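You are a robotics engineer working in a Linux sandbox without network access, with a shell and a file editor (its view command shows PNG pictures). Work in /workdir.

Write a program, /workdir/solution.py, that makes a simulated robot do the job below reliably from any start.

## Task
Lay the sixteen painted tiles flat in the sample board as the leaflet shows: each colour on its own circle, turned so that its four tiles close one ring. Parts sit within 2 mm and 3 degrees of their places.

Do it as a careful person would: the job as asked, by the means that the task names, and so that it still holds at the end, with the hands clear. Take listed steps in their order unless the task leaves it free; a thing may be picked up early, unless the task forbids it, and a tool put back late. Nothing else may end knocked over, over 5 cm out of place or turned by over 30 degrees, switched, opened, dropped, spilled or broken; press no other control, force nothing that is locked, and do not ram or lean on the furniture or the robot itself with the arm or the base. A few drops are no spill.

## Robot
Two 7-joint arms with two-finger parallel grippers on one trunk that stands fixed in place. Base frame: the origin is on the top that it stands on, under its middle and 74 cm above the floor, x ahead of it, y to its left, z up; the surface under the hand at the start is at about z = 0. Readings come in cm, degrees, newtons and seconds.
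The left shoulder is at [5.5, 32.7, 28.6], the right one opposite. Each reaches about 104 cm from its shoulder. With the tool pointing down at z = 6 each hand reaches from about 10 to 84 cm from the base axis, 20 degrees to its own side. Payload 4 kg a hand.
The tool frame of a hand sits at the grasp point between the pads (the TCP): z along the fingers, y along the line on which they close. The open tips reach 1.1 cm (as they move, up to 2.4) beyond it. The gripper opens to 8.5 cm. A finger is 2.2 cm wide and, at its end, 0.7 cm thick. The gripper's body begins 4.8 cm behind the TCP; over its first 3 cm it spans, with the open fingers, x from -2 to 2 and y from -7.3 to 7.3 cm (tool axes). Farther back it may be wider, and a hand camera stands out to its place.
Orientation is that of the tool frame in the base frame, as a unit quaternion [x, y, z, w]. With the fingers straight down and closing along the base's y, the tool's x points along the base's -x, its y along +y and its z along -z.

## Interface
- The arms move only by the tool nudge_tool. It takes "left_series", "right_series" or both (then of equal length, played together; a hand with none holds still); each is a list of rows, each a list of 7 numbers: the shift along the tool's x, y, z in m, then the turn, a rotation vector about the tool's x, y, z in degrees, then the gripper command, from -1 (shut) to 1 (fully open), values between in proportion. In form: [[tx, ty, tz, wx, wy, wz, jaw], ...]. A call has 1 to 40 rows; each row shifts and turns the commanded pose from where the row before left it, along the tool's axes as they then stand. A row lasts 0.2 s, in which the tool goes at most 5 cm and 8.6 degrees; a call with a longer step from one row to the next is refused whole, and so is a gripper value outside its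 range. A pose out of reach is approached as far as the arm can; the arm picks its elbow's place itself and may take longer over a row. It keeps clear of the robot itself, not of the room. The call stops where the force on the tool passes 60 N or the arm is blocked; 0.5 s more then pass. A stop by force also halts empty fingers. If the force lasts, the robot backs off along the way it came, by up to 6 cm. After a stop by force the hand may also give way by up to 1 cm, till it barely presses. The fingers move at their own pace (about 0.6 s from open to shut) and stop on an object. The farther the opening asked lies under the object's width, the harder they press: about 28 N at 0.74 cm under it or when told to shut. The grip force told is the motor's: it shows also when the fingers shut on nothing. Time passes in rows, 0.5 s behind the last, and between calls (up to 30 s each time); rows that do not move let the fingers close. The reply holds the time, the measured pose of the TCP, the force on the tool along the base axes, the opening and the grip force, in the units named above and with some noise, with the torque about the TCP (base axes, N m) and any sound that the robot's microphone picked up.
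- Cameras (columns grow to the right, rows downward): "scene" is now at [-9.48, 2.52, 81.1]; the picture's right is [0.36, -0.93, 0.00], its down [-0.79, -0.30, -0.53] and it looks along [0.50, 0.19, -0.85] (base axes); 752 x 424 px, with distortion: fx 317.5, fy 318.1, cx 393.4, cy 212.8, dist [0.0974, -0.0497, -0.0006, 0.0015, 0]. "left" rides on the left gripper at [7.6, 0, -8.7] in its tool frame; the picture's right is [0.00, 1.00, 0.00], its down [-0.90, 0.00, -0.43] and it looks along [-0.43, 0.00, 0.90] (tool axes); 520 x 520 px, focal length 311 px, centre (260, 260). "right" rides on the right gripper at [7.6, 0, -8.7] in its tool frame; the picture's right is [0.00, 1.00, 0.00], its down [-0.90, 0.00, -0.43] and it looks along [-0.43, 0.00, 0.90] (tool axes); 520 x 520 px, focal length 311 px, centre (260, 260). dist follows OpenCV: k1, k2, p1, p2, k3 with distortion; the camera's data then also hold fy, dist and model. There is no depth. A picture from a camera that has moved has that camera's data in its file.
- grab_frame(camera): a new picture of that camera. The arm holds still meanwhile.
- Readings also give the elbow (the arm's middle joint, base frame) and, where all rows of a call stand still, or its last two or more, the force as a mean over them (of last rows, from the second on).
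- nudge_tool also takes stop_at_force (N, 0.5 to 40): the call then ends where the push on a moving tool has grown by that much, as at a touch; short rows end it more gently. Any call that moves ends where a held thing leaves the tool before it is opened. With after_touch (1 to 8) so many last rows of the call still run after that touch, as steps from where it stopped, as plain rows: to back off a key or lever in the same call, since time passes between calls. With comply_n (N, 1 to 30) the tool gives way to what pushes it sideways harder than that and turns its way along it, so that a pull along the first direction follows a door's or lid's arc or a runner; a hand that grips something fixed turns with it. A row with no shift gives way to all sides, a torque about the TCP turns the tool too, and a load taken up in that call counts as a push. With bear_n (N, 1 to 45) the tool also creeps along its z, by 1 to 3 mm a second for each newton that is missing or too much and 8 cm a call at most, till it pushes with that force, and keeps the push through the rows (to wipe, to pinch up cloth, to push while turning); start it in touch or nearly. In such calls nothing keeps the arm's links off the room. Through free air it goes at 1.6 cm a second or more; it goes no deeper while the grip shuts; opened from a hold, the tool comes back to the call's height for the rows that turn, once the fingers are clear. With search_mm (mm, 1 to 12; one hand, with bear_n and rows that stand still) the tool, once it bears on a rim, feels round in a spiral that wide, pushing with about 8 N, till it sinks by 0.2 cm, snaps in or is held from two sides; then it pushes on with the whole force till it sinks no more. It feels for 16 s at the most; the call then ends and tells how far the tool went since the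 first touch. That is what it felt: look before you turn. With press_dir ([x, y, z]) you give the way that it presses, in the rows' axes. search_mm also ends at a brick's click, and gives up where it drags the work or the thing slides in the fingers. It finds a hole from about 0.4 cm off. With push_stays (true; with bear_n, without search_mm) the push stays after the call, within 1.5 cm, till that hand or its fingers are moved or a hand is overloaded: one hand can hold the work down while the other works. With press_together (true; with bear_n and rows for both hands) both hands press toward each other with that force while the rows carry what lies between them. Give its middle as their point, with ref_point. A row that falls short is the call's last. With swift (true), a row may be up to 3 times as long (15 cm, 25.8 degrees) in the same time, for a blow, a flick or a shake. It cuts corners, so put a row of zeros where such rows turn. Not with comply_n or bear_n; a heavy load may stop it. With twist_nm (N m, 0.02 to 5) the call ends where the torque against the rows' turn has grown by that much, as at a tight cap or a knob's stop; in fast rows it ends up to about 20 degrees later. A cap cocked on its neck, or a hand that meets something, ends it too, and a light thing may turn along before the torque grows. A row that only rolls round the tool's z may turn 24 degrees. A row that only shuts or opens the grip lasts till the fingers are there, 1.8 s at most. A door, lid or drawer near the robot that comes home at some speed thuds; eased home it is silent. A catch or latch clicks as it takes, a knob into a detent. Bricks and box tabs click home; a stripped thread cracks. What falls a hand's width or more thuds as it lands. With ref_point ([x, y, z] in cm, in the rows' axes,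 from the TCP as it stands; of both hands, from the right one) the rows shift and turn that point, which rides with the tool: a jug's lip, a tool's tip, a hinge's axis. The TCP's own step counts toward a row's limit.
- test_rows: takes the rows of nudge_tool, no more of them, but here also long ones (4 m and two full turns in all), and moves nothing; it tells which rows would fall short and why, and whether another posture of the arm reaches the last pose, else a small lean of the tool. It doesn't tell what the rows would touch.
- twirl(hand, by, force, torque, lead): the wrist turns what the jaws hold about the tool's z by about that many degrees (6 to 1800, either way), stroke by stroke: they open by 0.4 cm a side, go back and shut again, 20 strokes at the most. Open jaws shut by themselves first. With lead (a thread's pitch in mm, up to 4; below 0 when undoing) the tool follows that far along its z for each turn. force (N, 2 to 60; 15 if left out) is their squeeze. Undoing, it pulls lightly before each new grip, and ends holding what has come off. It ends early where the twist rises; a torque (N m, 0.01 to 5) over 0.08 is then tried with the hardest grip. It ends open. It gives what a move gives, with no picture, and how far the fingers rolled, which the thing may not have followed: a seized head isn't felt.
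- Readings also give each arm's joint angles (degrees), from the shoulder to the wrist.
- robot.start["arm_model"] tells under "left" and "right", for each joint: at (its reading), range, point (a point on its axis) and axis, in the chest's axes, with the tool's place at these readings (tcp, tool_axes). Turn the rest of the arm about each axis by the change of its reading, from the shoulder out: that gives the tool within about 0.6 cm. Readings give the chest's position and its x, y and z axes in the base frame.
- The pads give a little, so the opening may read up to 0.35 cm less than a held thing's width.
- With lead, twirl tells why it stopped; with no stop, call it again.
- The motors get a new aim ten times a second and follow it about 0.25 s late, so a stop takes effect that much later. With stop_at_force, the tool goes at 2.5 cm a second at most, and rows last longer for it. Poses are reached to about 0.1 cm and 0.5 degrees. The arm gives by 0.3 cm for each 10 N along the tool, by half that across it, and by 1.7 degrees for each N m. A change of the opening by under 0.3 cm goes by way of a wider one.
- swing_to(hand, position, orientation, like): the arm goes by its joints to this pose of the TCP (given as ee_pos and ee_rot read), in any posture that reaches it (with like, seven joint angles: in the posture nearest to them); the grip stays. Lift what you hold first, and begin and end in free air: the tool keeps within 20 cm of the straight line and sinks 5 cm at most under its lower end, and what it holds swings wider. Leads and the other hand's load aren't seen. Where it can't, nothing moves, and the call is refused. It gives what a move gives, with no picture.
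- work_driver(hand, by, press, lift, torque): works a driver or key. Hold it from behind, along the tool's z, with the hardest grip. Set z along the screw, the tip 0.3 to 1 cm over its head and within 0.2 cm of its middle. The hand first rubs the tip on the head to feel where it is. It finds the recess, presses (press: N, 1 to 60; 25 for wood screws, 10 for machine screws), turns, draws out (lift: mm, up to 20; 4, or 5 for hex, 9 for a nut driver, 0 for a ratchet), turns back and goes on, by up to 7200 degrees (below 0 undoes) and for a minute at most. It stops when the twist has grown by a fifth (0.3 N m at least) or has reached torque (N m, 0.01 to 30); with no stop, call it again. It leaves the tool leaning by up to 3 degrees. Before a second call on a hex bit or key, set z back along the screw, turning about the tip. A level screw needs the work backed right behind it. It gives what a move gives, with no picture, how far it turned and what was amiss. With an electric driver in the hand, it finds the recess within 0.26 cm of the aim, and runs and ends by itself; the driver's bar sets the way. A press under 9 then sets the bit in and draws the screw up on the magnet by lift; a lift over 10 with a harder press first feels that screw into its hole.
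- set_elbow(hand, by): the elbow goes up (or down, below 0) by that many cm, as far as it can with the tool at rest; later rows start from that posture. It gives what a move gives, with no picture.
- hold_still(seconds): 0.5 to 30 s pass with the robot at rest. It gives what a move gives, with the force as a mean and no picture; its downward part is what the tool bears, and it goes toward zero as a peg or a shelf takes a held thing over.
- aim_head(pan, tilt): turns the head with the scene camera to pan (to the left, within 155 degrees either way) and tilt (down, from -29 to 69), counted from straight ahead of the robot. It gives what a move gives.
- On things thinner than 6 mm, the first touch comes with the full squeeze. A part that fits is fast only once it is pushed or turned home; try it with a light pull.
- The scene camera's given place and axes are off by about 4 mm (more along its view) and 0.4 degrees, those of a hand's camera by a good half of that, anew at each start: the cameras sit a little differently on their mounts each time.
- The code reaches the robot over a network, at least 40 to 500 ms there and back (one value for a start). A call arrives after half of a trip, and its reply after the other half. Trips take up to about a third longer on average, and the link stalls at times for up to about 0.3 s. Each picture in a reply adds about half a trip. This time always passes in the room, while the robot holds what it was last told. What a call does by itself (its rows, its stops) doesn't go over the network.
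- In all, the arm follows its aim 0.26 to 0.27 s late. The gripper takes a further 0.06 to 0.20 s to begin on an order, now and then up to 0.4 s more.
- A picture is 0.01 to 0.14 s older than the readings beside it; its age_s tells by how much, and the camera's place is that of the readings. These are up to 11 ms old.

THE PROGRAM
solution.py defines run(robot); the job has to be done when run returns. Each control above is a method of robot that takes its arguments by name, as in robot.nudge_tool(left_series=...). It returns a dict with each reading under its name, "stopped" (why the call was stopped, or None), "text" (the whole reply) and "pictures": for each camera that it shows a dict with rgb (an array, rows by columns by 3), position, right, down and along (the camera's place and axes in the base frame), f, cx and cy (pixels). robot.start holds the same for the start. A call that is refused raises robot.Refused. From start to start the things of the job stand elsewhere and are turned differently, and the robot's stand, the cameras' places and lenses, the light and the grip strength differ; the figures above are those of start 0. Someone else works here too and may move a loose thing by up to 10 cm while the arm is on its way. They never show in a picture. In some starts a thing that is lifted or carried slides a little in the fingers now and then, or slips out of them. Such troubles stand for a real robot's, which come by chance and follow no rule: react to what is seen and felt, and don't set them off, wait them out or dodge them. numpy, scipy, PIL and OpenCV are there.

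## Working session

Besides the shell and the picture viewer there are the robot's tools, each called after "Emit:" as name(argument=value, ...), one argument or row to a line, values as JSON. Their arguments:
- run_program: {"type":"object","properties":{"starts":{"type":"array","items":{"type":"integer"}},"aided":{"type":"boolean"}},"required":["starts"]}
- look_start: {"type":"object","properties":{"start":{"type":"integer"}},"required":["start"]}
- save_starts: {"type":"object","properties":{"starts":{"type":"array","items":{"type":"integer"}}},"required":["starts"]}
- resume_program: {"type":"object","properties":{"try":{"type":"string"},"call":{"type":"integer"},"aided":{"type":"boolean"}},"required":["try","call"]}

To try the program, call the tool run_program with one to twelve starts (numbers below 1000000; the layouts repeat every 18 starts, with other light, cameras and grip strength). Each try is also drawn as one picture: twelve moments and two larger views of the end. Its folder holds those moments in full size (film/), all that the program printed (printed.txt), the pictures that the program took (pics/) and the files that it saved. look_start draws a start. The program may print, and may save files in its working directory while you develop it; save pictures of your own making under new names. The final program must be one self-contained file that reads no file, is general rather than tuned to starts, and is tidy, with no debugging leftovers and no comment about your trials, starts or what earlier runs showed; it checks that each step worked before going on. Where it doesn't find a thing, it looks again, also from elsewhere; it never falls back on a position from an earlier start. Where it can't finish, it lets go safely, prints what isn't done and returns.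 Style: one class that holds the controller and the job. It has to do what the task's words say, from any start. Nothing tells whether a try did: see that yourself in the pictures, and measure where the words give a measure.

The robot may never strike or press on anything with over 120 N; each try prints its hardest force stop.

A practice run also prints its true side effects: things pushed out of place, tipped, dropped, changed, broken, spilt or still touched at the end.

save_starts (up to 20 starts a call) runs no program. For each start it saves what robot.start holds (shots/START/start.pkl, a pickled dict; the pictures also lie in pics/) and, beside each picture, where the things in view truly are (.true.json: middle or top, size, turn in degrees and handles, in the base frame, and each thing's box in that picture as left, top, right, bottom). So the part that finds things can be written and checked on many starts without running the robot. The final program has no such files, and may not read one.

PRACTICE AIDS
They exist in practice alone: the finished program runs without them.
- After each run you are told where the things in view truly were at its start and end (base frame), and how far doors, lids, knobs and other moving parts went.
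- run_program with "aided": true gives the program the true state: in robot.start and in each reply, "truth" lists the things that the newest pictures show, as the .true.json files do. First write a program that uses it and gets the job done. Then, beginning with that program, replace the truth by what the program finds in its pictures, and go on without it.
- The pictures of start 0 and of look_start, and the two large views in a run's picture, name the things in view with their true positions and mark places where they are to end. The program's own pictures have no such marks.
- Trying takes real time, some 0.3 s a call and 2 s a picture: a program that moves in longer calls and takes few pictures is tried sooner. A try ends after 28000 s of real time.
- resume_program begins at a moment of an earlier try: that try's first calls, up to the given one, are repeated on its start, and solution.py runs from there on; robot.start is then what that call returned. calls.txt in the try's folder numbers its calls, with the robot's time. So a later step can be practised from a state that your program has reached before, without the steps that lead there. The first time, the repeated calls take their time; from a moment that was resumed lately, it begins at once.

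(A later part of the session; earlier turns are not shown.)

```bash
cd /workdir; cat dev/p4_see.py
```

```text
    # ------------------------------------------------------------------ pictures

    @staticmethod
    def camera_pose(picture):
        pose = frame(*picture["position"])
        axes = np.transpose([picture["right"], picture["down"], picture["along"]])
        pose[:3, :3] = Rotation.from_matrix(axes).as_matrix()
        return pose

    def view(self, picture, arm=None, tool=None):
        """A picture with its camera, and with a mask of where the robot does not block it.

        With a tool pose, the camera is put where the hand would hold it then."""
        given = self.camera_pose(picture) if tool is None else tool @ arm.mount
        view = Record(rgb=np.asarray(picture["rgb"], np.float32), given=given, pose=given, tool=None,
                      focal=np.array([picture["f"], picture.get("fy", picture["f"])]),
                      centre=np.array([picture["cx"], picture["cy"]]) - 0.5,
                      lens=np.array(picture.get("dist", np.zeros(5))))
        view.open = np.ones(view.rgb.shape[:2], np.uint8)
        if arm:
            view.pose, view.tool = given @ motion(arm.mount_error), given @ inv(arm.mount)
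            width = self.now[arm.name + "_grip_width"]
            tip, half = np.interp(width, *TIP_REACH), width / 2
            self.hide(view, view.tool, lattice([-4, 3.9], [-4, 4], [-7.6]))
            for side in (-1, 1):
                finger = lattice([-1.2, 1.2], side * (half + np.array([-0.03, 0.9])), [tip + 0.1, tip - 4])
                joints = lattice([-2.0, 2.0], side * (half + np.array([-0.4, 3.6])), [tip - 3.6, -6.5])
                self.hide(view, view.tool, finger)
                self.hide(view, view.tool, joints)
        centres, radii = self.robot_balls(without=arm)
        for centre, radius in zip(apply(inv(view.pose), centres), radii):
            if centre[2] > radius:
                self.hide(view, view.pose, centre + 1.1 * radius * circle(range(0, 360, 30))
                          @ np.linalg.svd(centre[None])[2][[1, 2, 0]])
        return view

    def photo(self, arm=None):
        """A new view from a hand's camera, or else from the head's."""
        camera = arm.name if arm else "scene"
        return self.view(self.robot.grab_frame(camera=camera)["pictures"][camera], arm)

    @staticmethod
    def project(view, points):
        local = (points - view.pose[:3, 3]) @ view.pose[:3, :3]
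        flat = local[..., :2] / np.maximum(local[..., 2:], 0.1)
        if view.lens.any():
            square = np.minimum((flat ** 2).sum(-1, keepdims=True), 2.0)
            flat = flat * (1 + view.lens[0] * square + view.lens[1] * square ** 2)
        return flat * view.focal + view.centre

    def sample(self, view, image, points):
        """What an image of this view holds at these points; zero outside it."""
        pixels = self.project(view, points).clip(-1e4, 1e4).astype(np.float32)
        return cv2.remap(image, pixels if pixels.ndim == 3 else pixels[:, None], None, cv2.INTER_LINEAR).reshape(
            points.shape[:-1] + image.shape[2:])

    def hide(self, view, pose, corners, mask=None):
        """Strike the part of a convex body that is before the camera from the view's mask, or another."""
        corners = apply(inv(view.pose) @ pose, corners.reshape(-1, 3))
        ahead, behind = corners[corners[:, 2] > 0.5], corners[corners[:, 2] <= 0.5]
        cuts = [a + (b - a) * (a[2] - 0.5) / (a[2] - b[2]) for a in ahead for b in behind]
        if len(ahead):
            pixels = self.project(view, apply(view.pose, [*ahead, *cuts]))
            cv2.fillConvexPoly(view.open if mask is None else mask, cv2.convexHull(np.int32(pixels.round())), 0)

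    def mask(self, view, tiles=(), board=False):
        """The view's mask without the leaflet, the held tile and these other things."""
        mask = view.open.copy()
        if self.leaflet is not None:
            ends = LEAFLET_LENGTH / 2 + 0.5
            self.hide(view, self.leaflet, np.array([(x, *p) for x in (-ends, ends) for p in LEAFLET_PROFILE]), mask)
        if board:
            self.hide(view, self.board, lattice([-13.4, 13.4], [-15, 13.4], [0, 2.7]), mask)
        if self.held and view.tool is not None:
            tiles = [*tiles, view.tool @ self.held.pose]
        for pose in tiles:
            self.hide(view, pose, lattice([-2.7, 2.7], [-2.7, 2.7], [0.05, -TILE_HEIGHT]), mask)
        return mask

    @staticmethod
    def tints(view):
        light = np.log(blurred(view.rgb, 0.8) + 6)
        return np.dstack([light[..., 1] - light[..., 0], light[..., 2] - light[..., 1]])

    def table_share(self, view):
        """For each pixel 1 if it has the colour of the table on which the robot stands."""
        tints = self.tints(view)
        if self.table_tint is None:
            around = circle(range(-90, 91, 3)) * np.arange(8, 22)[:, None, None]
            self.table_tint = np.median(self.sample(view, tints, around)[self.sample(view, view.open, around) > 0], 0)
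        return (norm(tints - self.table_tint, axis=2) < 0.5 * norm(self.table_tint)).astype(np.float32)

    @staticmethod
    def best_match(images, patterns, turns, scale):
        """For each pixel the best sum of the patterns' fits over these turns, and that turn."""
        half = len(patterns[0]) // 2
        images = [np.pad(np.float32(image), half) for image in images]
        scores = np.array([sum(cv2.matchTemplate(
            image, cv2.warpAffine(np.float32(pattern), cv2.getRotationMatrix2D((half, half), turn, 1), pattern.shape),
            cv2.TM_CCORR) for image, pattern in zip(images, patterns)) for turn in turns])
        return scores.max(0) / scale, np.asarray(turns)[scores.argmax(0)]

    # ------------------------------------------------------------------ the table and the leaflet

    def find_table(self, views):
        """Find the table's outline.  Walls may stand just beyond it, so the arms stay inside."""
        points = lattice(np.arange(-100, 150.0), np.arange(-150, 150.0), [0])
        seen = sum(self.sample(view, self.table_share(view) * view.open, points) > 0.5 for view in views)
        seen = cv2.morphologyEx(np.uint8(seen > 0), cv2.MORPH_OPEN, np.ones((3, 3), np.uint8))
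        _, labels, stats, _ = cv2.connectedComponentsWithStats(seen)
        top = (seen > 0) & (stats[labels, cv2.CC_STAT_AREA] > 150)
        if not top.any():
            raise RuntimeError("the table is not in sight")
        middle, size, yaw = cv2.minAreaRect(points[top, :2].astype(np.float32))
        self.table = Record(pose=frame(*middle, 0, yaw), half=np.array(size) / 2 + 0.5)
        centres, radii = (part[len(MAST_BALLS):] for part in self.robot_balls())
        taken = apply(inv(self.table.pose), centres)[:, :2]
        self.walls = (np.minimum(-self.table.half - 2.3, (taken - radii[:, None]).min(0) - MARGIN),
                      np.maximum(self.table.half + 2.3, (taken + radii[:, None]).max(0) + MARGIN))

    def on_table(self, points, rim=0.0):
        return (abs(apply(inv(self.table.pose), points)[..., :2]) < self.table.half - rim).all(-1)

    def table_plan(self, height):
        """Points 0.5 cm apart over the whole table."""
        reach = abs(self.table.pose[:2, :2]) @ self.table.half
        return lattice(*(np.arange(m - r, m + r, 0.5) for m, r in zip(self.table.pose[:2, 3], reach)), [height])

    def find_board_from_afar(self, view):
        """The board's rough pose, by its dark frame and pale panes, or None."""
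        points = self.table_plan(FRAME_Z)
        known = self.sample(view, view.open, points) * self.on_table(points)
        other = 1 - self.sample(view, self.table_share(view), points)
        light = self.sample(view, view.rgb.mean(2), points)
        dark = np.clip(2 - 1.6 * light / np.median(light[known * (1 - other) > 0.5]), 0, 1) * other

        local = lattice(np.arange(-21, 21.1, 0.5), np.arange(-21, 21.1, 0.5), [0])[..., :2]
        rim = (abs(local + [0, LABEL_WIDTH / 2]) - [BOARD_HALF, BOARD_HALF + LABEL_WIDTH / 2]).max(-1)
        pane = abs(abs(local) - PANES[1]).max(-1) < PANE_HALF
        bars = (abs(local).max(-1) < BOARD_HALF) & ~pane
        outline = np.float32((rim < 0) & (rim > -2)) - ((rim > 0) & (rim < 2))
        score, turn = self.best_match([known * (other - 0.5), known * dark],
                                      [outline / abs(outline).sum(), bars / bars.sum() - pane / pane.sum()],
                                      range(0, 360, 3), 1.0)
        best = np.unravel_index(score.argmax(), score.shape)
        self.note("board score", score[best])
        return frame(*points[best][:2], 0, turn[best]) if score[best] > 0.45 else None

    def find_leaflet(self, view):
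        """Find the leaflet by its long, pale lower edge; keep the known place if it is hidden."""
        points = self.table_plan(0)
        known = self.sample(view, view.open, points) * self.on_table(points, 1.5)
        known = known * (self.board_distance(points) > 0.5)
        table = self.sample(view, self.table_share(view), points)
        light = self.sample(view, view.rgb.mean(2), points)
        pale = (1 - table) * (light > 0.8 * np.median(light[known * table > 0.5]))

        local = lattice(np.arange(-23, 23.1, 0.5), np.arange(-23, 23.1, 0.5), [0])
        along, depth = abs(local[..., 0]) <= LEAFLET_LENGTH / 2, local[..., 1]
        front, back = np.float32(along & (depth < 0) & (depth > -1.6)), np.float32(along & (depth > 0) & (depth < 1.6))
        score, turn = self.best_match([known * table, known * pale], [front - back, back - front],
                                      np.arange(0, 360, 1.5), 2 * front.sum())
        best = np.unravel_index(score.argmax(), score.shape)
        as_known = 0 if self.leaflet is None else score[norm(points - self.leaflet[:3, 3], axis=2) < 1.5].max()
        self.note("leaflet score", score[best], as_known, points[best], turn[best])
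        if score[best] > max(0.6, as_known + 0.15):
            self.leaflet = frame(*points[best], turn[best])

    # ------------------------------------------------------------------ the board

    @staticmethod
    def outline_board():
        """Points on the board's edges, and on the rings of the tiles once they are laid."""
        paper, face, edges = FLOOR_Z + 0.03, FLOOR_Z + TILE_HEIGHT, []

        def add(place, way, section, spread=1.0, cell=-1):
            """The way leads from pale to dark; the section is three of (offset along it, height)."""
            edges.append(([(*(place + offset * way), z) for offset, z in section], (*way, 0), spread, cell))

        for quarter in range(4):
            out, along = frame(yaw=90 * quarter)[:2, :2].T
            for number, pane in enumerate(PANES):
                for way in circle(90 * quarter + np.arange(10, 81, 7))[:, :2]:
                    add(pane + CIRCLE_RADII[0] * way, way, [(0, paper)] * 3)
                    add(pane + CIRCLE_RADII[1] * way, -way, [(0, paper)] * 3)
                    add(pane + 0.27 * (out + along) + 4.72 * way, -way, [(0, face)] * 3, 2.0, 4 * number + quarter)
                for offset in np.outer([-1, 1], np.arange(0.8, 4.5, 0.45)).ravel():
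                    add(pane + PANE_HALF * out + offset * along, out, [(0, paper), (0, FRAME_Z - 0.17), (0.12, FRAME_Z)])
            half, top = (BOARD_HALF + LABEL_WIDTH, FLOOR_Z) if quarter == 3 else (BOARD_HALF, FRAME_Z)
            for offset in np.arange(-11.5, 11.6, 0.5):
                add(half * out + offset * along, -out, [(0.1, 0), (0.1, top - 0.1), (0.2, top)], 2.5)
        sections, ways, spreads, cells = map(np.array, zip(*edges))
        return Record(sections=sections, ways=ways, spreads=spreads, cells=cells, outer=sections[:, 0, 2] == 0)

    def trace_board(self, view, board, reach):
        """Look for the board's edges within reach of where they should be."""
        edges, eye = self.outlines, apply(inv(board), view.pose[:3, 3])
        shadows = eye + (edges.sections - eye) * eye[2] / (eye[2] - edges.sections[..., 2:])
        row, offsets = np.arange(len(shadows)), np.linspace(-reach, reach, 33)
        points = edges.sections[row, (shadows * edges.ways[:, None]).sum(2).argmin(1)]
        lines = apply(board, points[:, None] + offsets[:, None] * edges.ways[:, None])
        loose, filled = [tile.pose for tile in self.tiles], [i for i, cell in enumerate(self.cells) if cell.filled]
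        visible = (self.sample(view, self.mask(view, loose + self.laid()), lines).all(1) & (edges.cells < 0)
                   | self.sample(view, self.mask(view, loose), lines).all(1) & np.isin(edges.cells, filled))

        colours = self.sample(view, view.rgb, lines) + 8
        pale = np.where(edges.outer[:, None], 1.5 * np.log(colours[..., 1] / colours[..., 0]),
                        colours.min(2) / colours.min(2).max(1, keepdims=True))
        fall = -np.gradient(cv2.GaussianBlur(pale, (9, 1), 1.5, borderType=cv2.BORDER_REPLICATE), axis=1)
        peak = fall[:, 1:-1].argmax(1) + 1
        before, top, after = (fall[row, peak + shift] for shift in (-1, 0, 1))
        offset = offsets[peak] + np.clip((before - after) / (before - 2 * top + after - 1e-9), -1, 1) * reach / 32
        found = visible & (pale[row, (peak - 8).clip(0)] - pale[row, (peak + 8).clip(0, 32)] > 0.15) & (top >= after)
        sights = apply(inv(view.pose) @ board, points + offset[:, None] * edges.ways)[found]
        return Record(points=points[found], ways=edges.ways[found], sights=sights, inner=~edges.outer[found],
                      spreads=edges.spreads[found] * (0.02 + norm(sights, axis=1) / view.focal[0]),
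                      expected=(visible & ~edges.outer).sum())

    def fit_board(self, views, board, reaches, arm=None):
        """Fit the board's pose to the views; with an arm, its camera's mounting as well.

        Gives the pose and the share of the visible edge points that agree with it."""
        for reach in reaches:
            traces = [self.trace_board(view, board, reach) for view in views]

            def misfit(change):
                errors = [change[:3] * [1, 1, 0.2], change[3:] * 2]
                to_board = inv(board @ frame(change[0], change[1], 0, change[2]))
                for view, trace in zip(views, traces):
                    camera = to_board @ (view.given @ motion(change[3:]) if arm else view.pose)
                    eye, rays = camera[:3, 3], trace.sights @ camera[:3, :3].T
                    hits = eye + rays * ((trace.points[:, 2] - eye[2]) / rays[:, 2])[:, None]
                    errors.append(((hits - trace.points) * trace.ways).sum(1) / trace.spreads)
                return np.concatenate(errors)

            fit = least_squares(misfit, np.r_[0, 0, 0, arm.mount_error if arm else []], loss="soft_l1", f_scale=0.3)
            board = board @ frame(fit.x[0], fit.x[1], 0, fit.x[2])
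            if arm:
                arm.mount_error = fit.x[3:]
                for view in views:
                    view.pose = view.given @ motion(arm.mount_error)
        agreeing = (abs(fit.fun[len(fit.x):]) < 1)[np.concatenate([trace.inner for trace in traces])].sum()
        self.note("board fit", board[:2, 3], yaw_of(board), agreeing, sum(t.expected for t in traces), np.median(abs(fit.fun)))
        return board, agreeing / max(40, sum(trace.expected for trace in traces))

    def read_circles(self, view):
        """Give each cell the colour of the circle in its pane."""
        arcs, likeness = circle([angle for angle in range(0, 360, 5) if 15 < angle % 90 < 75]), []
        for pane in PANES:
            middle = self.board @ frame(*pane, FLOOR_Z)
            ink, paper = (apply(middle, radius * arcs) for radius in (np.mean(CIRCLE_RADII), 3.0))
            seen = self.sample(view, view.open, ink) * self.sample(view, view.open, paper) > 0
            ratio = self.sample(view, view.rgb, ink)[seen] / self.sample(view, view.rgb, paper)[seen]
            likeness.append(self.ink_likeness(1 - np.median(ratio, 0)) if seen.sum() > 4 else np.zeros(4))
        colours = [list(INKS)[i] for i in linear_sum_assignment(np.array(likeness), maximize=True)[1]]
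        self.cells = [Record(colour=colour, filled=False, presses=0,
                             pose=frame(*pane, FLOOR_Z + TILE_HEIGHT, turn) @ frame(CELL_OFFSET, CELL_OFFSET))
                      for colour, pane in zip(colours, PANES) for turn in (0, 90, 180, 270)]

    # ------------------------------------------------------------------ the tiles

    @staticmethod
    def paint_ornament():
        """A tile's face as points, and how dark the paint is at each."""
        points = lattice(np.arange(-37, 38) / 16, np.arange(-37, 38) / 16, [0])
        places = points[..., :2] + TILE_WIDTH / 2
        radius = norm(places - 0.12, axis=2)

        def cover(depth):
            return np.clip(depth / 0.08 + 0.5, 0, 1)

        ink = np.maximum(0.41 * cover(radius - 3.95), cover(radius - 4.12)) * cover(4.72 - radius)
        for darkness, half_width, course in STROKES:
            if len(course) > 1:
                spline = make_interp_spline(np.linspace(0, 1, len(course)), course, k=min(3, len(course) - 1))
                course = spline(np.linspace(0, 1, 80))
            ink = np.maximum(ink, darkness * cover(half_width - cKDTree(course).query(places)[0]))
        return Record(points=points, ink=np.maximum(ink, ink.T).astype(np.float32),
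                      band=abs(radius - 4.42) < 0.18)

    @staticmethod
    def ink_likeness(absorbed):
        inks = np.array(list(INKS.values()))
        return inks @ absorbed / norm(inks, axis=1) / (norm(absorbed) + 1e-6)

    def fit_tile(self, view, pose, mask, level=False):
        """Fit the ornament to a tile near this pose, or give None.  A level tile keeps its height."""
        face, eye = self.ornament, view.pose[:3, 3]
        grain = norm(pose[:3, 3] - eye) / view.focal[0]
        for stage, blur in enumerate([0.28] * 3 + [0.18] * 3 + [0.11] * 2 + [0.06] * 3):
            seen = self.sample(view, mask, apply(pose, face.points)) > 0
            if seen.mean() < 0.55:
                return None
            # Only the detail is compared, so that shade and gloss do not count.
            fine, wide = 16 * max(blur, 0.6 * grain), 16 * (0.25 + 2 * blur)
            light = np.log(self.sample(view, view.rgb, apply(pose, face.points)) + 20)
            detail = (blurred(light, fine, seen) - blurred(light, wide, seen))[seen]
            ink = blurred(face.ink, np.hypot(fine, 10 * grain), seen) - blurred(face.ink, wide, seen)
            slope = ink[seen] @ detail / (ink[seen] @ ink[seen])
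            shown = detail @ slope / (slope @ slope + 1e-9)
            if slope.min() > -0.05 or (match := np.corrcoef(shown, ink[seen])[0, 1]) < (0.55 if stage > 2 else 0.15):
                return None

            # How the ornament would slide over the tile's plane if the tile shifted or turned.
            points = face.points[seen]
            rays = points - apply(inv(pose), eye)
            slide = 16 * np.stack(np.gradient(ink), -1)[seen]
            slide = np.c_[slide, -(slide * rays[:, :2]).sum(1) / rays[:, 2]]
            moves = np.c_[slide, np.radians(np.cross(points, slide))]
            moves[:, 2:5] *= stage > 2 and not level
            terms = np.c_[-moves, ink[seen, None] * (points + [0, 0, 1])]
            trust = np.ones(len(shown))
            for _ in range(2):
                weighted = terms.T * trust
                change = np.linalg.solve(weighted @ terms + np.diag([.3] * 3 + [.003] * 6), weighted @ shown)
                trust = 1 / (1 + ((shown - terms @ change) / 0.15) ** 2)
            pose = pose @ motion(np.clip(change[:6], [-.5] * 3 + [-8] * 3, [.5] * 3 + [8] * 3))
        if match < 0.72 or (seen & face.band).sum() < 50:
            return None
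        absorbed = 1 - np.exp(np.median(light[seen & face.band], 0) - np.median(light[seen & (face.ink < 0.01)], 0))
        return Record(pose=pose, colour=list(INKS)[self.ink_likeness(absorbed).argmax()], match=match, grain=grain, absorbed=absorbed)

    def find_tiles(self, view):
        """The tiles in a hand's view, on the table or on the board, except those that are laid."""
        mask, eye = self.mask(view), view.pose[:3, 3]
        light = blurred(view.rgb[..., 1] + view.rgb.min(2), max(0.5, 0.1 * view.focal[0] / eye[2]))
        disc = np.float32(norm(lattice(range(-9, 10), range(-9, 10), [0]), axis=2) <= 9.3)
        pattern = blurred(self.ornament.ink, 3.5)[1::4, 1::4]
        pattern = (np.average(pattern, weights=disc) - pattern) * disc
        laid, found = self.laid(), []
        for height in (TILE_HEIGHT, FLOOR_Z + TILE_HEIGHT + 0.3):
            points = lattice(*(middle + np.arange(-42, 42, 0.25) for middle in eye[:2]), [height])
            plan = blurred(self.sample(view, light, points), 0.7)
            mean, square = (self.best_match([image], [disc], [0], disc.sum())[0] for image in (plan, plan ** 2))
            spread = np.sqrt(np.maximum(square - mean ** 2, (0.04 * mean + 1) ** 2) * disc.sum())
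            score, turn = self.best_match([plan], [pattern], range(0, 360, 12), spread * norm(pattern))
            score *= self.sample(view, mask, points) * (self.on_table(points, -3) & (norm(points - eye, axis=2) < 55))
            score *= (self.board_distance(points) < 1.5) == (height > FLOOR_Z)
            peaks = np.argwhere((score > 0.5) & (score == cv2.dilate(score, np.ones((13, 13)))))
            for peak in sorted(map(tuple, peaks), key=lambda at: -score[at])[:30]:
                guess = frame(*points[peak], turn[peak])
                if all(gap(guess, tile.pose)[0] > 3 for tile in found) and not any(near(guess, pose, 0.8, 15) for pose in laid):
                    tile = self.measure_tile(view, guess, mask)
                    if tile and not any(near(tile.pose, pose, 0.7, 15) for pose in laid + [t.pose for t in found]):
                        found.append(tile)
        return found

    def measure_tile(self, view, guess, mask):
        """Fit a loose tile: flat on the table, unless the picture clearly shows it otherwise."""
        free = self.fit_tile(view, guess, mask)
        eye, near = view.pose[:3, 3], free.pose if free else guess
        place = eye + (near[:3, 3] - eye) * (eye[2] - TILE_HEIGHT) / (eye[2] - near[2, 3])
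        flat = self.fit_tile(view, frame(*place, yaw_of(near)), mask, level=True)
        if flat and self.board_distance(place) > 2 and not (free and 1 - flat.match > 1.5 * (1 - free.match) + 0.01):
            return flat
        return free if free and 0.5 < free.pose[2, 3] < 5 and tilt_of(free.pose) < 40 else None

    def note(self, *words):
        pass
```

```bash
cd /workdir; cat dev/debug.py dev/build.py dev/fake.py dev/load.py dev/ed.py; cat runs/012_start2/printed.txt; wc runs/012_start2/log.txt; grep -n -i -E "trouble|slip|refus|short|stop" runs/012_start2/log.txt | cut -c1-300
```

```text
import time, pickle
np.set_printoptions(suppress=True, precision=2, linewidth=220)
def fmt(w):
    if isinstance(w, (float, np.floating)): return f"{w:.3f}"
    if isinstance(w, (list, tuple)): return "[" + " ".join(fmt(x) for x in w) + "]"
    return str(w)
class Debug(TileLayer):
    calls = 0
    def note(self, *words):
        print(f"{self.now['clock']:.0f}s/{time.time()-T0:.0f}r/{time.process_time()-P0:.0f}c #{self.calls}", *map(fmt, words), flush=True, file=LOG)
    def command(self, name, aim, **a):
        t=self.now['clock']; stop = super().command(name, aim, **a); self.calls += 1
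        e = step_between(aim, self.tool_pose(self.arm))
        dq = abs(self.posture(self.arm) - a['like']).max() if 'like' in a else 0
        if VERBOSE or stop or dq > 2: self.note("  ", name, self.arm.name, aim[:3, 3], "err", e, "dq", dq, "dt", self.now['clock']-t, stop, self.now[self.arm.name+'_grip_width'], self.posture(self.arm).round(), "room", self.table and self.clearance(self.arm, self.posture(self.arm)[None], self.board is not None)[0])
        return stop
    def photo(self, arm=None):
        self.calls += 1
        return super().photo(arm)
    def find_missing_tiles(self):
        first = not hasattr(self, 'dumped'); super().find_missing_tiles()
        if first: self.dumped = True; self.dump('survey')
    def dump(self, name):
        pickle.dump(dict(start=self.robot.start, now=self.now, layer=self.layer and self.layer.name, errs=[a.mount_error for a in self.arms],
                         **{k: getattr(self, k) for k in "table table_tint walls leaflet board cells tiles spots doubt".split()}), open(name + '.pkl', 'wb'))
LOG = open("log.txt", "w")
T0, P0, VERBOSE = time.time(), time.process_time(), True
def run(robot):
    L = Debug(robot)
    try: L.work(); print(len(L.laid()), "laid", round(time.time()-T0), "s real", round(time.process_time()-P0), "s cpu")
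    finally: L.dump('end')
import sys,glob,os
parts=sorted(glob.glob('/workdir/dev/p[0-9]_*.py'))
src=''.join(open(p).read() for p in parts)
open('/workdir/dev/main.py','w').write(src)
if len(sys.argv)>1:
    extra=''.join('\n\n'+open('/workdir/dev/'+a).read() for a in sys.argv[1:] if a!='pure')
    open('/workdir/solution.py','w').write(src+extra)
"""kinematic stand-in for planning tests: python3 dev/fake.py survey.pkl ..."""
from load import *
import copy
class Refused(Exception): pass
class Fake:
    Refused=Refused
    def __init__(s,d):
        s.start=d['start']; s.d=d; s.K=TileLayer(Record(start=s.start)); s.now=dict(s.start); s.tiles=copy.deepcopy(d['tiles']); s.held=None
        s.arms={a.name:a for a in s.K.arms}; s.cmd={n:a.aim for n,a in s.arms.items()}; s.log=[]
    def setq(s,h,q):
        T=s.K.tools(s.arms[h],q[None])[0]; s.now=dict(s.now); s.now[h+'_joint angles']=q; s.now[h+'_ee_pos']=T[:3,3]; s.now[h+'_ee_rot']=Rotation.from_matrix(T[:3,:3]).as_quat()
        if s.held and s.held[0]==h: s.held[1].pose=T@s.held[2]
        return T
    def nudge_tool(s,left_series=None,right_series=None,stop_at_force=None):
        h='left' if left_series else 'right'; rows=left_series or right_series; assert len(rows)<=40
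        for r in rows:
            assert norm(r[:3])<=0.05 and norm(r[3:6])<=8.6 and abs(r[6])<=1,r
            s.cmd[h]=s.cmd[h]@motion(np.array(r[:6])*[100,100,100,1,1,1])
            q=s.K.converge(s.arms[h],np.array(s.now[h+'_joint angles'])[None],s.cmd[h],4)[0][0]; T=s.setq(h,q)
            w=4.25*(r[6]+1)
            if w<4 and not s.held:
                for t in s.tiles:
                    if norm(t.pose[:3,3]-apply(T,[0,0,1.8]))<2.6:
                        rel=inv(T)@t.pose; a=np.degrees(np.arctan2(rel[1,0],rel[1,1])); rel=rel@frame(yaw=-((a+45)%90-45)); s.held=(h,t,rel)
            if w>5.2 and s.held and s.held[0]==h:
                t=s.held[1]; t.pose=frame(*t.pose[:2,3],2.7 if t.pose[2,3]>2 else .9,yaw_of(t.pose)); s.held=None
            s.now[h+'_grip_width']=4.85 if s.held and s.held[0]==h else w
        s.now['clock']+=0.2*len(rows)+0.8; return s.now
    def swing_to(s,hand,position,orientation,like):
        s.now['clock']+=1.2+abs(np.array(like)-s.now[hand+'_joint angles']).max()/15
        s.cmd[hand]=s.setq(hand,np.array(like)); return s.now
    def hold_still(s,seconds): return s.now
    def aim_head(s,pan,tilt): return s.now
    def grab_frame(s,camera):
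        p=dict(s.start['pictures'][camera])
        if camera!='scene':
            C=s.K.tools(s.arms[camera],np.array(s.now[camera+'_joint angles'])[None])[0]@s.arms[camera].mount
            p.update(position=C[:3,3],right=C[:3,0],down=C[:3,1],along=C[:3,2])
        else:
            C=frame(-9.5,0,81,0,62)@np.array([[0,0,1,0],[-1,0,0,0],[0,-1,0,0],[0,0,0,1.]]); p.update(position=C[:3,3],right=C[:3,0],down=C[:3,1],along=C[:3,2])
        return {'pictures':{camera:p}}
class T(TileLayer):
    quiet=True
    def note(s,*w):
        if w[0]=='move':
            s.robot.log.append((w[1],w[6][2]>2,round(w[8]),round(w[10])))
            if not s.quiet: print(round(s.now['clock']),round(time.time()-s.t0),*w)
    def find_table(s,v): s.table,s.walls=s.robot.d['table'],s.robot.d['walls']
    def find_board_from_afar(s,v): return s.robot.d['board']
    def find_leaflet(s,v): s.leaflet=s.robot.d['leaflet']
    def table_share(s,v):
        m=np.ones(v.open.shape,np.uint8)
        for t in s.robot.tiles: s.hide(v,t.pose,lattice([-2.5,2.5],[-2.5,2.5],[0]),m)
        return np.float32(m)
    def fit_board(s,views,board,reaches,arm=None): return s.robot.d['board'],1
    def read_circles(s,v): s.cells=[Record(colour=c.colour,pose=c.pose,filled=False,presses=0) for c in s.robot.d['cells']]
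    def seen(s,v,t): return Record(pose=t.pose.copy(),colour=t.colour,match=1,grain=norm(t.pose[:3,3]-v.pose[:3,3])/311)
    def fit_tile(s,v,pose,mask,level=False):
        t=min(s.robot.tiles,key=lambda t:gap(t.pose,pose)[0]); return s.seen(v,t) if gap(t.pose,pose)[0]<1 else None
    def find_tiles(s,v):
        m=s.mask(v); return [s.seen(v,t) for t in s.robot.tiles if norm(t.pose[:3,3]-v.pose[:3,3])<48 and s.sample(v,m,apply(t.pose,s.ornament.points)).mean()>0.8 and not any(near(t.pose,p,.7,15) for p in s.laid())]
if __name__=='__main__':
    for p in [a for a in sys.argv[1:] if a!='-v']:
        R=Fake(pickle.load(open(p,'rb'))); L=T(R); L.quiet='-v' not in sys.argv; L.t0=time.time(); L.work()
        print(p,L.layer.name,len(L.laid()),'laid; sim',round(R.now['clock']),'cpu',round(time.time()-L.t0),'leans',[m[2] for m in R.log if m[1] and m[2]],'fetches',[(m[0],m[2],m[3]) for m in R.log if not m[1]],flush=True)
import sys,pickle,json,time,glob; sys.path.insert(0,'/workdir/dev')
from main import *
np.set_printoptions(suppress=True,precision=2,linewidth=200)
def load(path,cls=TileLayer):
    d=pickle.load(open(path,'rb')); L=cls(Record(start=d['start'])); L.now=d['now']
    for k in "table table_tint walls leaflet board cells tiles spots doubt".split(): setattr(L,k,d[k])
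    for a,e in zip(L.arms,d['errs']):
        a.mount_error=e; a.aim=L.tool_pose(a)
        if a.name==d['layer']: L.layer=L.arm=a
    return L
def pic(L,path,width=5.0):
    p=json.load(open(path[:-4]+'.json')); p['rgb']=cv2.imread(path)[:,:,::-1].copy()
    arm=next((a for a in L.arms if a.name in path.split('/')[-1]),None)
    if arm:
        L.now=dict(L.now); L.now[arm.name+'_grip_width']=width
        for a in L.arms: L.now[a.name+'_joint angles']=L.park_posture(a)
    return L.view(p,arm)
def sub(path, old, new):
    path='/workdir/dev/'+path; s=open(path).read(); assert s.count(old)==1,(path,old,s.count(old)); open(path,'w').write(s.replace(old,new))
def between(path,a,b,new):
    path='/workdir/dev/'+path; s=open(path).read(); i=s.index(a); j=s.index(b,i) if b else len(s); open(path,'w').write(s[:i]+new+s[j:])
A orange tile slipped from the fingers; looking for it.
Trouble: the right arm did not get there: it found no way there; nothing moved.
Trouble: the right arm did not get there: it found no way there; nothing moved.
Trouble: the right arm did not get there: it found no way there; nothing moved.
Trouble: the right arm did not get there: it found no way there; nothing moved.
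A grey tile slipped from the fingers; looking for it.
Trouble: carrying a grey tile was stopped: it fell short.
Trouble: carrying a grey tile was stopped: it fell short.
Trouble: carrying a grey tile was stopped: it fell short.
All sixteen tiles are laid.
16 laid 1977 s real 405 s cpu
  635 15493 90783 runs/012_start2/log.txt
97:213s/225r/34c #78    nudge_tool left [30.23 -4.36  2.12] err [ 0.01  0.01 -0.21  0.05  0.1   0.07] dq 0 dt 3.200 stopped in row 11 (left hand): the force on the tool changed by as much as was asked; the commanded pose now lies on the row's line, as far along as the tool got 4.990 [ 45.  43. -18. 
148:321s/347r/50c #118    nudge_tool left [30.23 -4.36  2.12] err [ 0.06 -0.01 -0.25  0.1   0.05 -0.04] dq 0 dt 2.800 stopped in row 10 (left hand): the force on the tool changed by as much as was asked; the commanded pose now lies on the row's line, as far along as the tool got 5.010 [ 27.  54. -49
178:410s/480r/81c #142    nudge_tool left [30.21 -4.37  2.33] err [ 0.1   0.04 -0.23 -0.07 -0.02 -0.04] dq 0 dt 2.900 stopped in row 10 (left hand): the force on the tool changed by as much as was asked; the commanded pose now lies on the row's line, as far along as the tool got 5.010 [ 16.  55. -49
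209:482s/572r/98c #167    nudge_tool left [14.88 -4.66  2.28] err [ 0.27 -0.01 -0.28 -0.13  0.42  0.04] dq 0 dt 3.000 stopped in row 10 (left hand): the force on the tool changed by as much as was asked; the commanded pose now lies on the row's line, as far along as the tool got 5.120 [ 26.  87. -75
273:617s/720r/127c #215    nudge_tool left [12.23 -4.36  2.12] err [ 0.06  0.02 -0.21  0.    0.    0.05] dq 0 dt 3.200 stopped in row 11 (left hand): the force on the tool changed by as much as was asked; the commanded pose now lies on the row's line, as far along as the tool got 5.010 [ 79.  37.  -
486:1171s/1488r/316c #384    nudge_tool left [ 8.82 19.23  6.78] err [  1.67  12.95   1.85  15.13  -0.85 -16.29] dq 0 dt 2.300 it fell short 4.990 [-33.  80. -79. 133.  46.  82. 102.] room 1.960
524:1302s/1639r/354c #418    nudge_tool left [ 8.82 19.23  6.78] err [  2.75  15.73   2.73  19.68  -0.46 -20.5 ] dq 0 dt 2.100 it fell short 5.020 [  47.   64.   69.  136.  -36.   67. -115.] room 2.134
525:1305s/1644r/354c #419    nudge_tool left [15.64 37.71  6.78] err [ 0.7  -3.31  0.74 -4.23 -0.14  4.51] dq 0 dt 1.200 it fell short 5.020 [  46.   64.   68.  136.  -36.   68. -115.] room 2.144
526:1307s/1647r/354c #420    nudge_tool left [14.64 34.4   2.28] err [ 3.14 -0.03 -3.18  0.1  -0.26  0.03] dq 0 dt 1.500 stopped in row 3 (left hand): the force on the tool changed by as much as was asked; the commanded pose now lies on the row's line, as far along as the tool got 5.020 [  46.   64.
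550:1377s/1747r/373c #440    nudge_tool left [ 8.81 19.23  6.78] err [  1.95  13.3    2.    19.23  -0.77 -19.88] dq 0 dt 2.200 it fell short 4.980 [-37.  78. -76. 133.  45.  79. 105.] room 2.094
551:1380s/1752r/373c #441    nudge_tool left [14.91 34.46  6.78] err [ 0.41 -2.8   0.46 -5.34 -0.86  5.2 ] dq 0 dt 1.100 it fell short 4.980 [-37.  78. -76. 133.  45.  79. 105.] room 2.094
552:1381s/1755r/373c #442    nudge_tool left [14.27 31.66  2.29] err [ 3.04 -0.05 -3.29 -0.15  0.    0.06] dq 0 dt 1.500 stopped in row 3 (left hand): the force on the tool changed by as much as was asked; the commanded pose now lies on the row's line, as far along as the tool got 4.980 [-37.  78. -
583:1468s/1876r/388c #469    nudge_tool left [ 8.88 19.33  2.28] err [ 0.14  0.02 -0.22 -0.18  0.01 -0.04] dq 0 dt 2.900 stopped in row 10 (left hand): the force on the tool changed by as much as was asked; the commanded pose now lies on the row's line, as far along as the tool got 5.250 [  91.   79
```

```bash
cd /workdir; grep -n " move " runs/012_start2/log.txt | cut -c1-220; echo; sed -n 478,492p runs/012_start2/log.txt | cut -c1-260; ls runs/012_start2/pics | wc -l; head -c 1500 runs/012_start2/calls.txt
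```

```text
28:88s/81r/17c #25 move right orange [26.91 33.48  0.9 ] -173.652 to [32.6 19.   2.7] lean 0.000 skew 0.000 12.863 [ 85.8   72.18  63.1   33.34 -58.13  91.08 129.91]
46:115s/110r/20c #38 move right orange [29.99 -5.04  0.9 ] -52.367 to [37.88 19.24  2.7 ] lean 0.000 skew 0.000 11.442 [ 27.03  29.68 -30.24 117.35  23.45  38.81 145.07]
62:138s/137r/23c #49 move right orange [21.1  -5.16  0.9 ] 23.617 to [37.66 24.54  2.7 ] lean 0.000 skew 0.000 12.097 [ 61.3   21.29   0.   127.3   -0.    31.41  52.33]
71:158s/159r/25c #57 move right orange [25.77  4.45  3.  ] 20.243 to [37.66 24.54  2.7 ] lean 0.000 skew 0.000 5.872 [ 63.13  30.73   0.01 102.69   1.69  49.72  45.99]
87:178s/186r/33c #68 move left orange [33.5  50.22  0.9 ] 130.019 to [30.23 -4.36  0.9 ] lean 0.000 skew 0.000 84.111 [-57.85  26.57 -33.6  125.19  25.61  34.93  55.64]
101:217s/231r/35c #81 move right orange [30.12 -4.44  0.9 ] 130.084 to [32.35 24.35  2.7 ] lean 0.000 skew 0.000 131.193 [ 27.77  29.95 -29.97 116.3   23.09  39.5   57.55]
118:244s/265r/38c #93 move right blue [ 51.79 -20.37   0.9 ] 122.677 to [32.84 12.35  2.7 ] lean 0.000 skew 0.000 14.724 [ 43.53  42.16  45.31  98.73 144.16 -54.62  48.68]
137:276s/306r/49c #107 move left blue [43.78 49.3   0.9 ] 54.214 to [30.23 -4.36  0.9 ] lean 0.000 skew 0.000 70.025 [-63.13  49.27 -65.02 108.87  53.19  59.08  99.96]
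152:325s/354r/52c #121 move right blue [30.18 -4.38  0.9 ] 54.493 to [38.18 12.54  2.7 ] lean 0.000 skew 0.000 31.722 [ 27.93  30.18 -29.78 116.22  23.2   39.33 -18.09]
169:354s/418r/79c #133 move left blue [22.08 57.92  0.9 ] -50.897 to [30.23 -4.36  0.9 ] lean 15.000 skew 0.000 109.607 [-94.6   48.86 -66.04 114.65  45.48  68.48 145.32]
182:414s/486r/83c #145 move right blue [30.14 -4.35  0.9 ] -50.993 to [38.4   7.27  2.7 ] lean 0.000 skew 0.000 31.226 [ 28.01  30.18 -29.78 116.23  23.2   39.33  56.33]
200:442s/533r/96c #158 move left blue [14.57 47.72  0.9 ] -114.574 to [14.23 -4.36  0.9 ] lean 45.000 skew 0.000 125.743 [-53.52  78.12 -81.04 129.37  52.19 105.41 129.8 ]
213:486s/580r/100c #170 move right blue [14.02 -4.3   0.9 ] -119.523 to [33.15  7.1   2.7 ] lean 0.000 skew 0.000 137.811 [104.01  21.94  38.15 131.42 -24.73  33.49 -76.44]
232:519s/615r/105c #184 move right green [ 39.2  -17.21   0.9 ] 21.297 to [25.74 24.07  2.7 ] lean 0.000 skew 0.000 8.438 [ 48.16  27.82  31.03 119.16 -22.62  38.72 -70.84]
248:543s/642r/109c #195 move right green [43.74 33.65  0.9 ] 68.129 to [25.87 18.72  2.7 ] lean 15.000 skew 0.000 34.783 [ 54.28  63.51 -16.62  42.15  14.59  60.84   2.69]
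264:573s/686r/126c #206 move left green [  3.19 -14.8    0.9 ] 40.664 to [12.23 -4.36  0.9 ] lean 0.000 skew 0.000 57.342 [ 93.21  36.57  -0.    96.88   0.    46.56 -43.89]
277:621s/726r/129c #218 move right green [12.15 -4.48  0.9 ] 40.980 to [20.39 23.79  2.7 ] lean 0.000 skew 0.000 47.037 [107.91  21.63  38.65 132.59 -25.2   32.74 -98.72]
296:653s/772r/146c #232 move right green [23.4  43.77  0.9 ] 153.250 to [24.23 -4.36  0.9 ] lean 15.000 skew 0.000 81.776 [ 79.17  64.89  -0.02  37.32   4.58  63.41 -17.47]
315:720s/851r/178c #247 move right green [23.49 43.92  0.9 ] 153.133 to [24.23 -4.36  0.9 ] lean 15.000 skew 0.000 82.929 [ 79.14  65.26  -0.02  36.5    4.58  63.87 -17.52]
339:802s/959r/216c #267 move right green [23.51 43.92  0.9 ] 152.907 to [24.23 -4.36  0.9 ] lean 15.000 skew 0.000 84.232 [ 79.16  65.28  -0.02  36.44   4.65  63.92 -17.78]
364:880s/1063r/248c #288 move right green [23.52 43.91  0.9 ] 152.956 to [24.23 -4.36  0.9 ] lean 15.000 skew 0.000 89.357 [ 79.14  65.27  -0.02  36.48   4.63  63.89 -17.71]
387:959s/1186r/276c #307 move left green [23.46 43.93  0.9 ] 153.001 to [ 8.23 11.64  0.9 ] lean 30.000 skew 0.000 68.059 [ -5.24  29.55   0.07 127.02  20.01  51.2   15.86]
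398:993s/1235r/279c #317 move right green [ 8.11 11.52  0.9 ] 153.266 to [20.61 18.5   2.7 ] lean 0.000 skew 0.000 129.998 [ 70.13  35.93 -25.41 102.76  20.52  45.9  -42.51]
417:1023s/1281r/284c #331 move right grey [39.78 -6.61  0.9 ] -66.258 to [26.4   6.67  2.7 ] lean 0.000 skew 0.000 7.841 [ 37.82  31.49  -0.   106.9    0.    41.61 -14.08]
433:1047s/1319r/289c #342 move right grey [ 21.99 -15.01   0.9 ] -82.655 to [26.2  12.04  2.7 ] lean 15.000 skew 0.000 28.507 [ 37.31  22.54   0.06 128.35 -11.    42.71 -20.93]
449:1070s/1356r/292c #353 move right grey [ 19.54 -33.     0.9 ] 30.432 to [21.11  6.51  2.7 ] lean 30.000 skew 0.000 60.115 [  -5.21   30.9   -29.62  131.91 -158.12  -53.79  -12.55]
461:1100s/1395r/294c #364 move right grey [ 19.09 -22.75   0.9 ] 58.296 to [21.11  6.51  2.7 ] lean 30.000 skew 0.000 43.059 [  13.73   40.61  -49.39  125.02 -149.7   -63.35  -28.11]
477:1123s/1455r/314c #375 move left grey [15.98 37.55  0.9 ] 90.259 to [ 8.23 19.64  0.9 ] lean 45.000 skew 0.000 115.974 [-52.38  78.33 -80.59 122.44  43.62  94.38 114.98]
517:1265s/1602r/353c #411 move left grey [15.17 37.91  0.9 ] 90.088 to [ 8.23 19.64  0.9 ] lean 45.000 skew 0.000 119.168 [  36.96   64.45   72.6   127.02  -31.44   74.95 -115.27]
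543:1338s/1704r/371c #433 move left grey [14.27 34.48  0.9 ] 89.444 to [ 8.23 19.64  0.9 ] lean 45.000 skew 0.000 118.154 [-47.66  78.12 -80.74 126.14  42.23  89.15 109.67]
570:1417s/1815r/387c #456 move left grey [14.24 31.65  0.9 ] 78.516 to [ 8.23 19.64  0.9 ] lean 45.000 skew -14.000 162.453 [  70.02   74.93   84.17  129.74  -36.99   84.7  -104.51]
587:1471s/1884r/390c #472 move right grey [ 8.41 19.66  0.9 ] 74.658 to [20.92 11.79  2.7 ] lean 0.000 skew 0.000 136.714 [  87.25   41.25   -0.01   86.21    0.     52.54 -102.6 ]

1146s/1467r/315c #376    swing_to right [60.39 10.42 46.7 ] err [ 0.03 -0.04  0.01 -0.05  0.02 -0.01] dq 0.742 dt 22.500 None 6.200 [  23.   28.  -44.   71. -118.  -54.   60.] room 10.035
1150s/1470r/315c #377    swing_to right [63.22 14.62 79.45] err [-0.02 -0.05  0.   -0.    0.01 -0.11] dq 1.400 dt 4.700 None 6.200 [ 31.  19.  -5.  56. -58.  15.  29.] room 3.038
1155s/1473r/315c #378    swing_to right [ 58.63 -24.09  67.34] err [-0.   -0.   -0.02  0.1   0.09 -0.15] dq 2.900 dt 4.600 None 6.200 [38. 11. 33. 42.  1. 85. -0.] room 10.243
1159s/1475r/315c #379    swing_to left [44.71 34.36 15.84] err [ 0.02  0.04  0.04  0.18 -0.1  -0.05] dq 0.693 dt 4.100 None 6.140 [ -6.  44. -23.  83.  22.  89.  57.] room 6.086
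1163s/1478r/315c #380    swing_to left [19.53 37.57  8.81] err [-0.03 -0.07  0.04  0.31  0.18 -0.11] dq 1.123 dt 4.000 None 6.140 [-52.  77. -80. 122.  43.  93. 116.] room 5.431
1163s/1482r/316c #381 tiles 1 laid 15 [[grey [15.52 37.72  0.9 ] 90.232 0.974]]
1167s/1484r/316c #382    swing_to left [16.24 37.72  2.48] err [ 0.01 -0.    0.04  0.07 -0.08 -0.11] dq 0.797 dt 4.000 None 6.140 [-53.  85. -72. 128.  54.  88. 112.] room 3.158
1169s/1485r/316c #383    nudge_tool left [16.24 37.72  2.48] err [ 0.01 -0.01  0.04  0.12 -0.23 -0.21] dq 0 dt 1.900 None 4.990 [-53.  85. -72. 128.  54.  88. 112.] room 3.146
1171s/1488r/316c #384    nudge_tool left [ 8.82 19.23  6.78] err [  1.67  12.95   1.85  15.13  -0.85 -16.29] dq 0 dt 2.300 it fell short 4.990 [-33.  80. -79. 133.  46.  82. 102.] room 1.960
1178s/1495r/316c #385    nudge_tool left [16.24 37.72  6.78] err [ 0.53 -0.13  0.6   0.49  1.01  0.06] dq 0 dt 4.800 None 4.990 [-15.  43.  -8. 131.  12.  53. 175.] room 3.154
1186s/1503r/316c #386    nudge_tool left [15.44 37.59  2.26] err [ 0.02  0.11 -0.31  0.   -0.11  0.  ] dq 0 dt 8.500 None 4.990 [-28.  55. -26. 129.  29.  52. 154.] room 3.117
1188s/1504r/316c #387    nudge_tool left [15.44 37.59  2.26] err [ 0.01  0.11 -0.3   0.   -0.11  0.  ] dq 0 dt 1.700 None 6.150 [-28.  55. -26. 129.  29.  52. 154.] room 3.117
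1190s/1506r/316c #388    nudge_tool left [18.32 37.64  8.54] err [-0.23 -0.06 -0.06 -0.11 -0.   -0.04] dq 0 dt 2.100 None 6.150 [-30.  46. -31. 124.  22.  65. 160.] room 6.341
1195s/1509r/316c #389    swing_to left [52.2  36.54 23.88] err [ 0.07 -0.03  0.02  0.1  -0.18  0.06] dq 0.250 dt 5.100 None 6.150 [ 5. 28.  2. 83. 11. 75. 80.] room 5.703
1200s/1512r/316c #390    swing_to left [58.62 24.12 67.33] err [ 0.01 -0.02 -0.06  0.01 -0.04  0.2 ] dq 3.700 dt 5.100 None 6.150 [38. 11. 32. 42.  1. 85. -0.] room 12.748
272
1 2.4 s nudge_tool
2 5.5 s nudge_tool
3 7.1 s aim_head
4 7.5 s grab_frame
5 16.1 s swing_to
6 23.9 s swing_to
7 25.2 s aim_head
8 25.6 s grab_frame
9 31.5 s swing_to
10 31.9 s grab_frame
11 34.5 s swing_to
12 34.9 s grab_frame
13 36.6 s swing_to
14 39.5 s swing_to
15 42.4 s swing_to
16 43.9 s swing_to
17 44.3 s grab_frame
18 49.6 s swing_to
19 50.0 s grab_frame
20 64.2 s swing_to
21 64.5 s grab_frame
22 71.0 s swing_to
23 75.2 s swing_to
24 75.6 s grab_frame
25 83.9 s swing_to
26 87.8 s swing_to
27 88.2 s grab_frame
28 91.6 s nudge_tool
29 95.6 s swing_to
30 99.5 s swing_to
31 99.8 s grab_frame
32 102.5 s swing_to
33 104.3 s nudge_tool
34 107.6 s nudge_tool
35 108.0 s grab_frame
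36 109.7 s swing_to
37 111.0 s swing_to
38 112.7 s nudge_tool
39 114.8 s nudge_tool
40 115.1 s grab_frame
41 122.0 s swing_to
42 122.4 s grab_frame
43 124.9 s swing_to
44 126.8 s nudge_tool
45 130.7 s nudge_tool
46 131.0 s grab_frame
47 132.5 s swing_to
48 133.7 s swing_to
49 135.5 s nudge_tool
50 137.7 s nudge_tool
51 138.0 s grab_frame
52 144.1 s swing_to
53 144.5 s grab_frame
54 147.1 s swing_to
55 149.0 s nudge_tool
56 151.8 s nudge_tool
57 153.7 s hold_still
58 155.8 s nudge_tool
59 157.9 s nudge_tool
60 158.3 s grab_frame
61 161.7 s swing_to
62 162.1 s grab_frame
63 165.3 s swing_to
64 167.7 s nudge_tool
65 171.0 s nudge_tool
66 171.4 s grab_frame
67 172.8 s swing_to
68 174.0 s swing_to
69 175.9 s nudge_tool
70 178.0 s nudge_tool
71 178.3 s grab_frame
72 188.6 s swing_to
73 190.5 s nudge_tool
74
```

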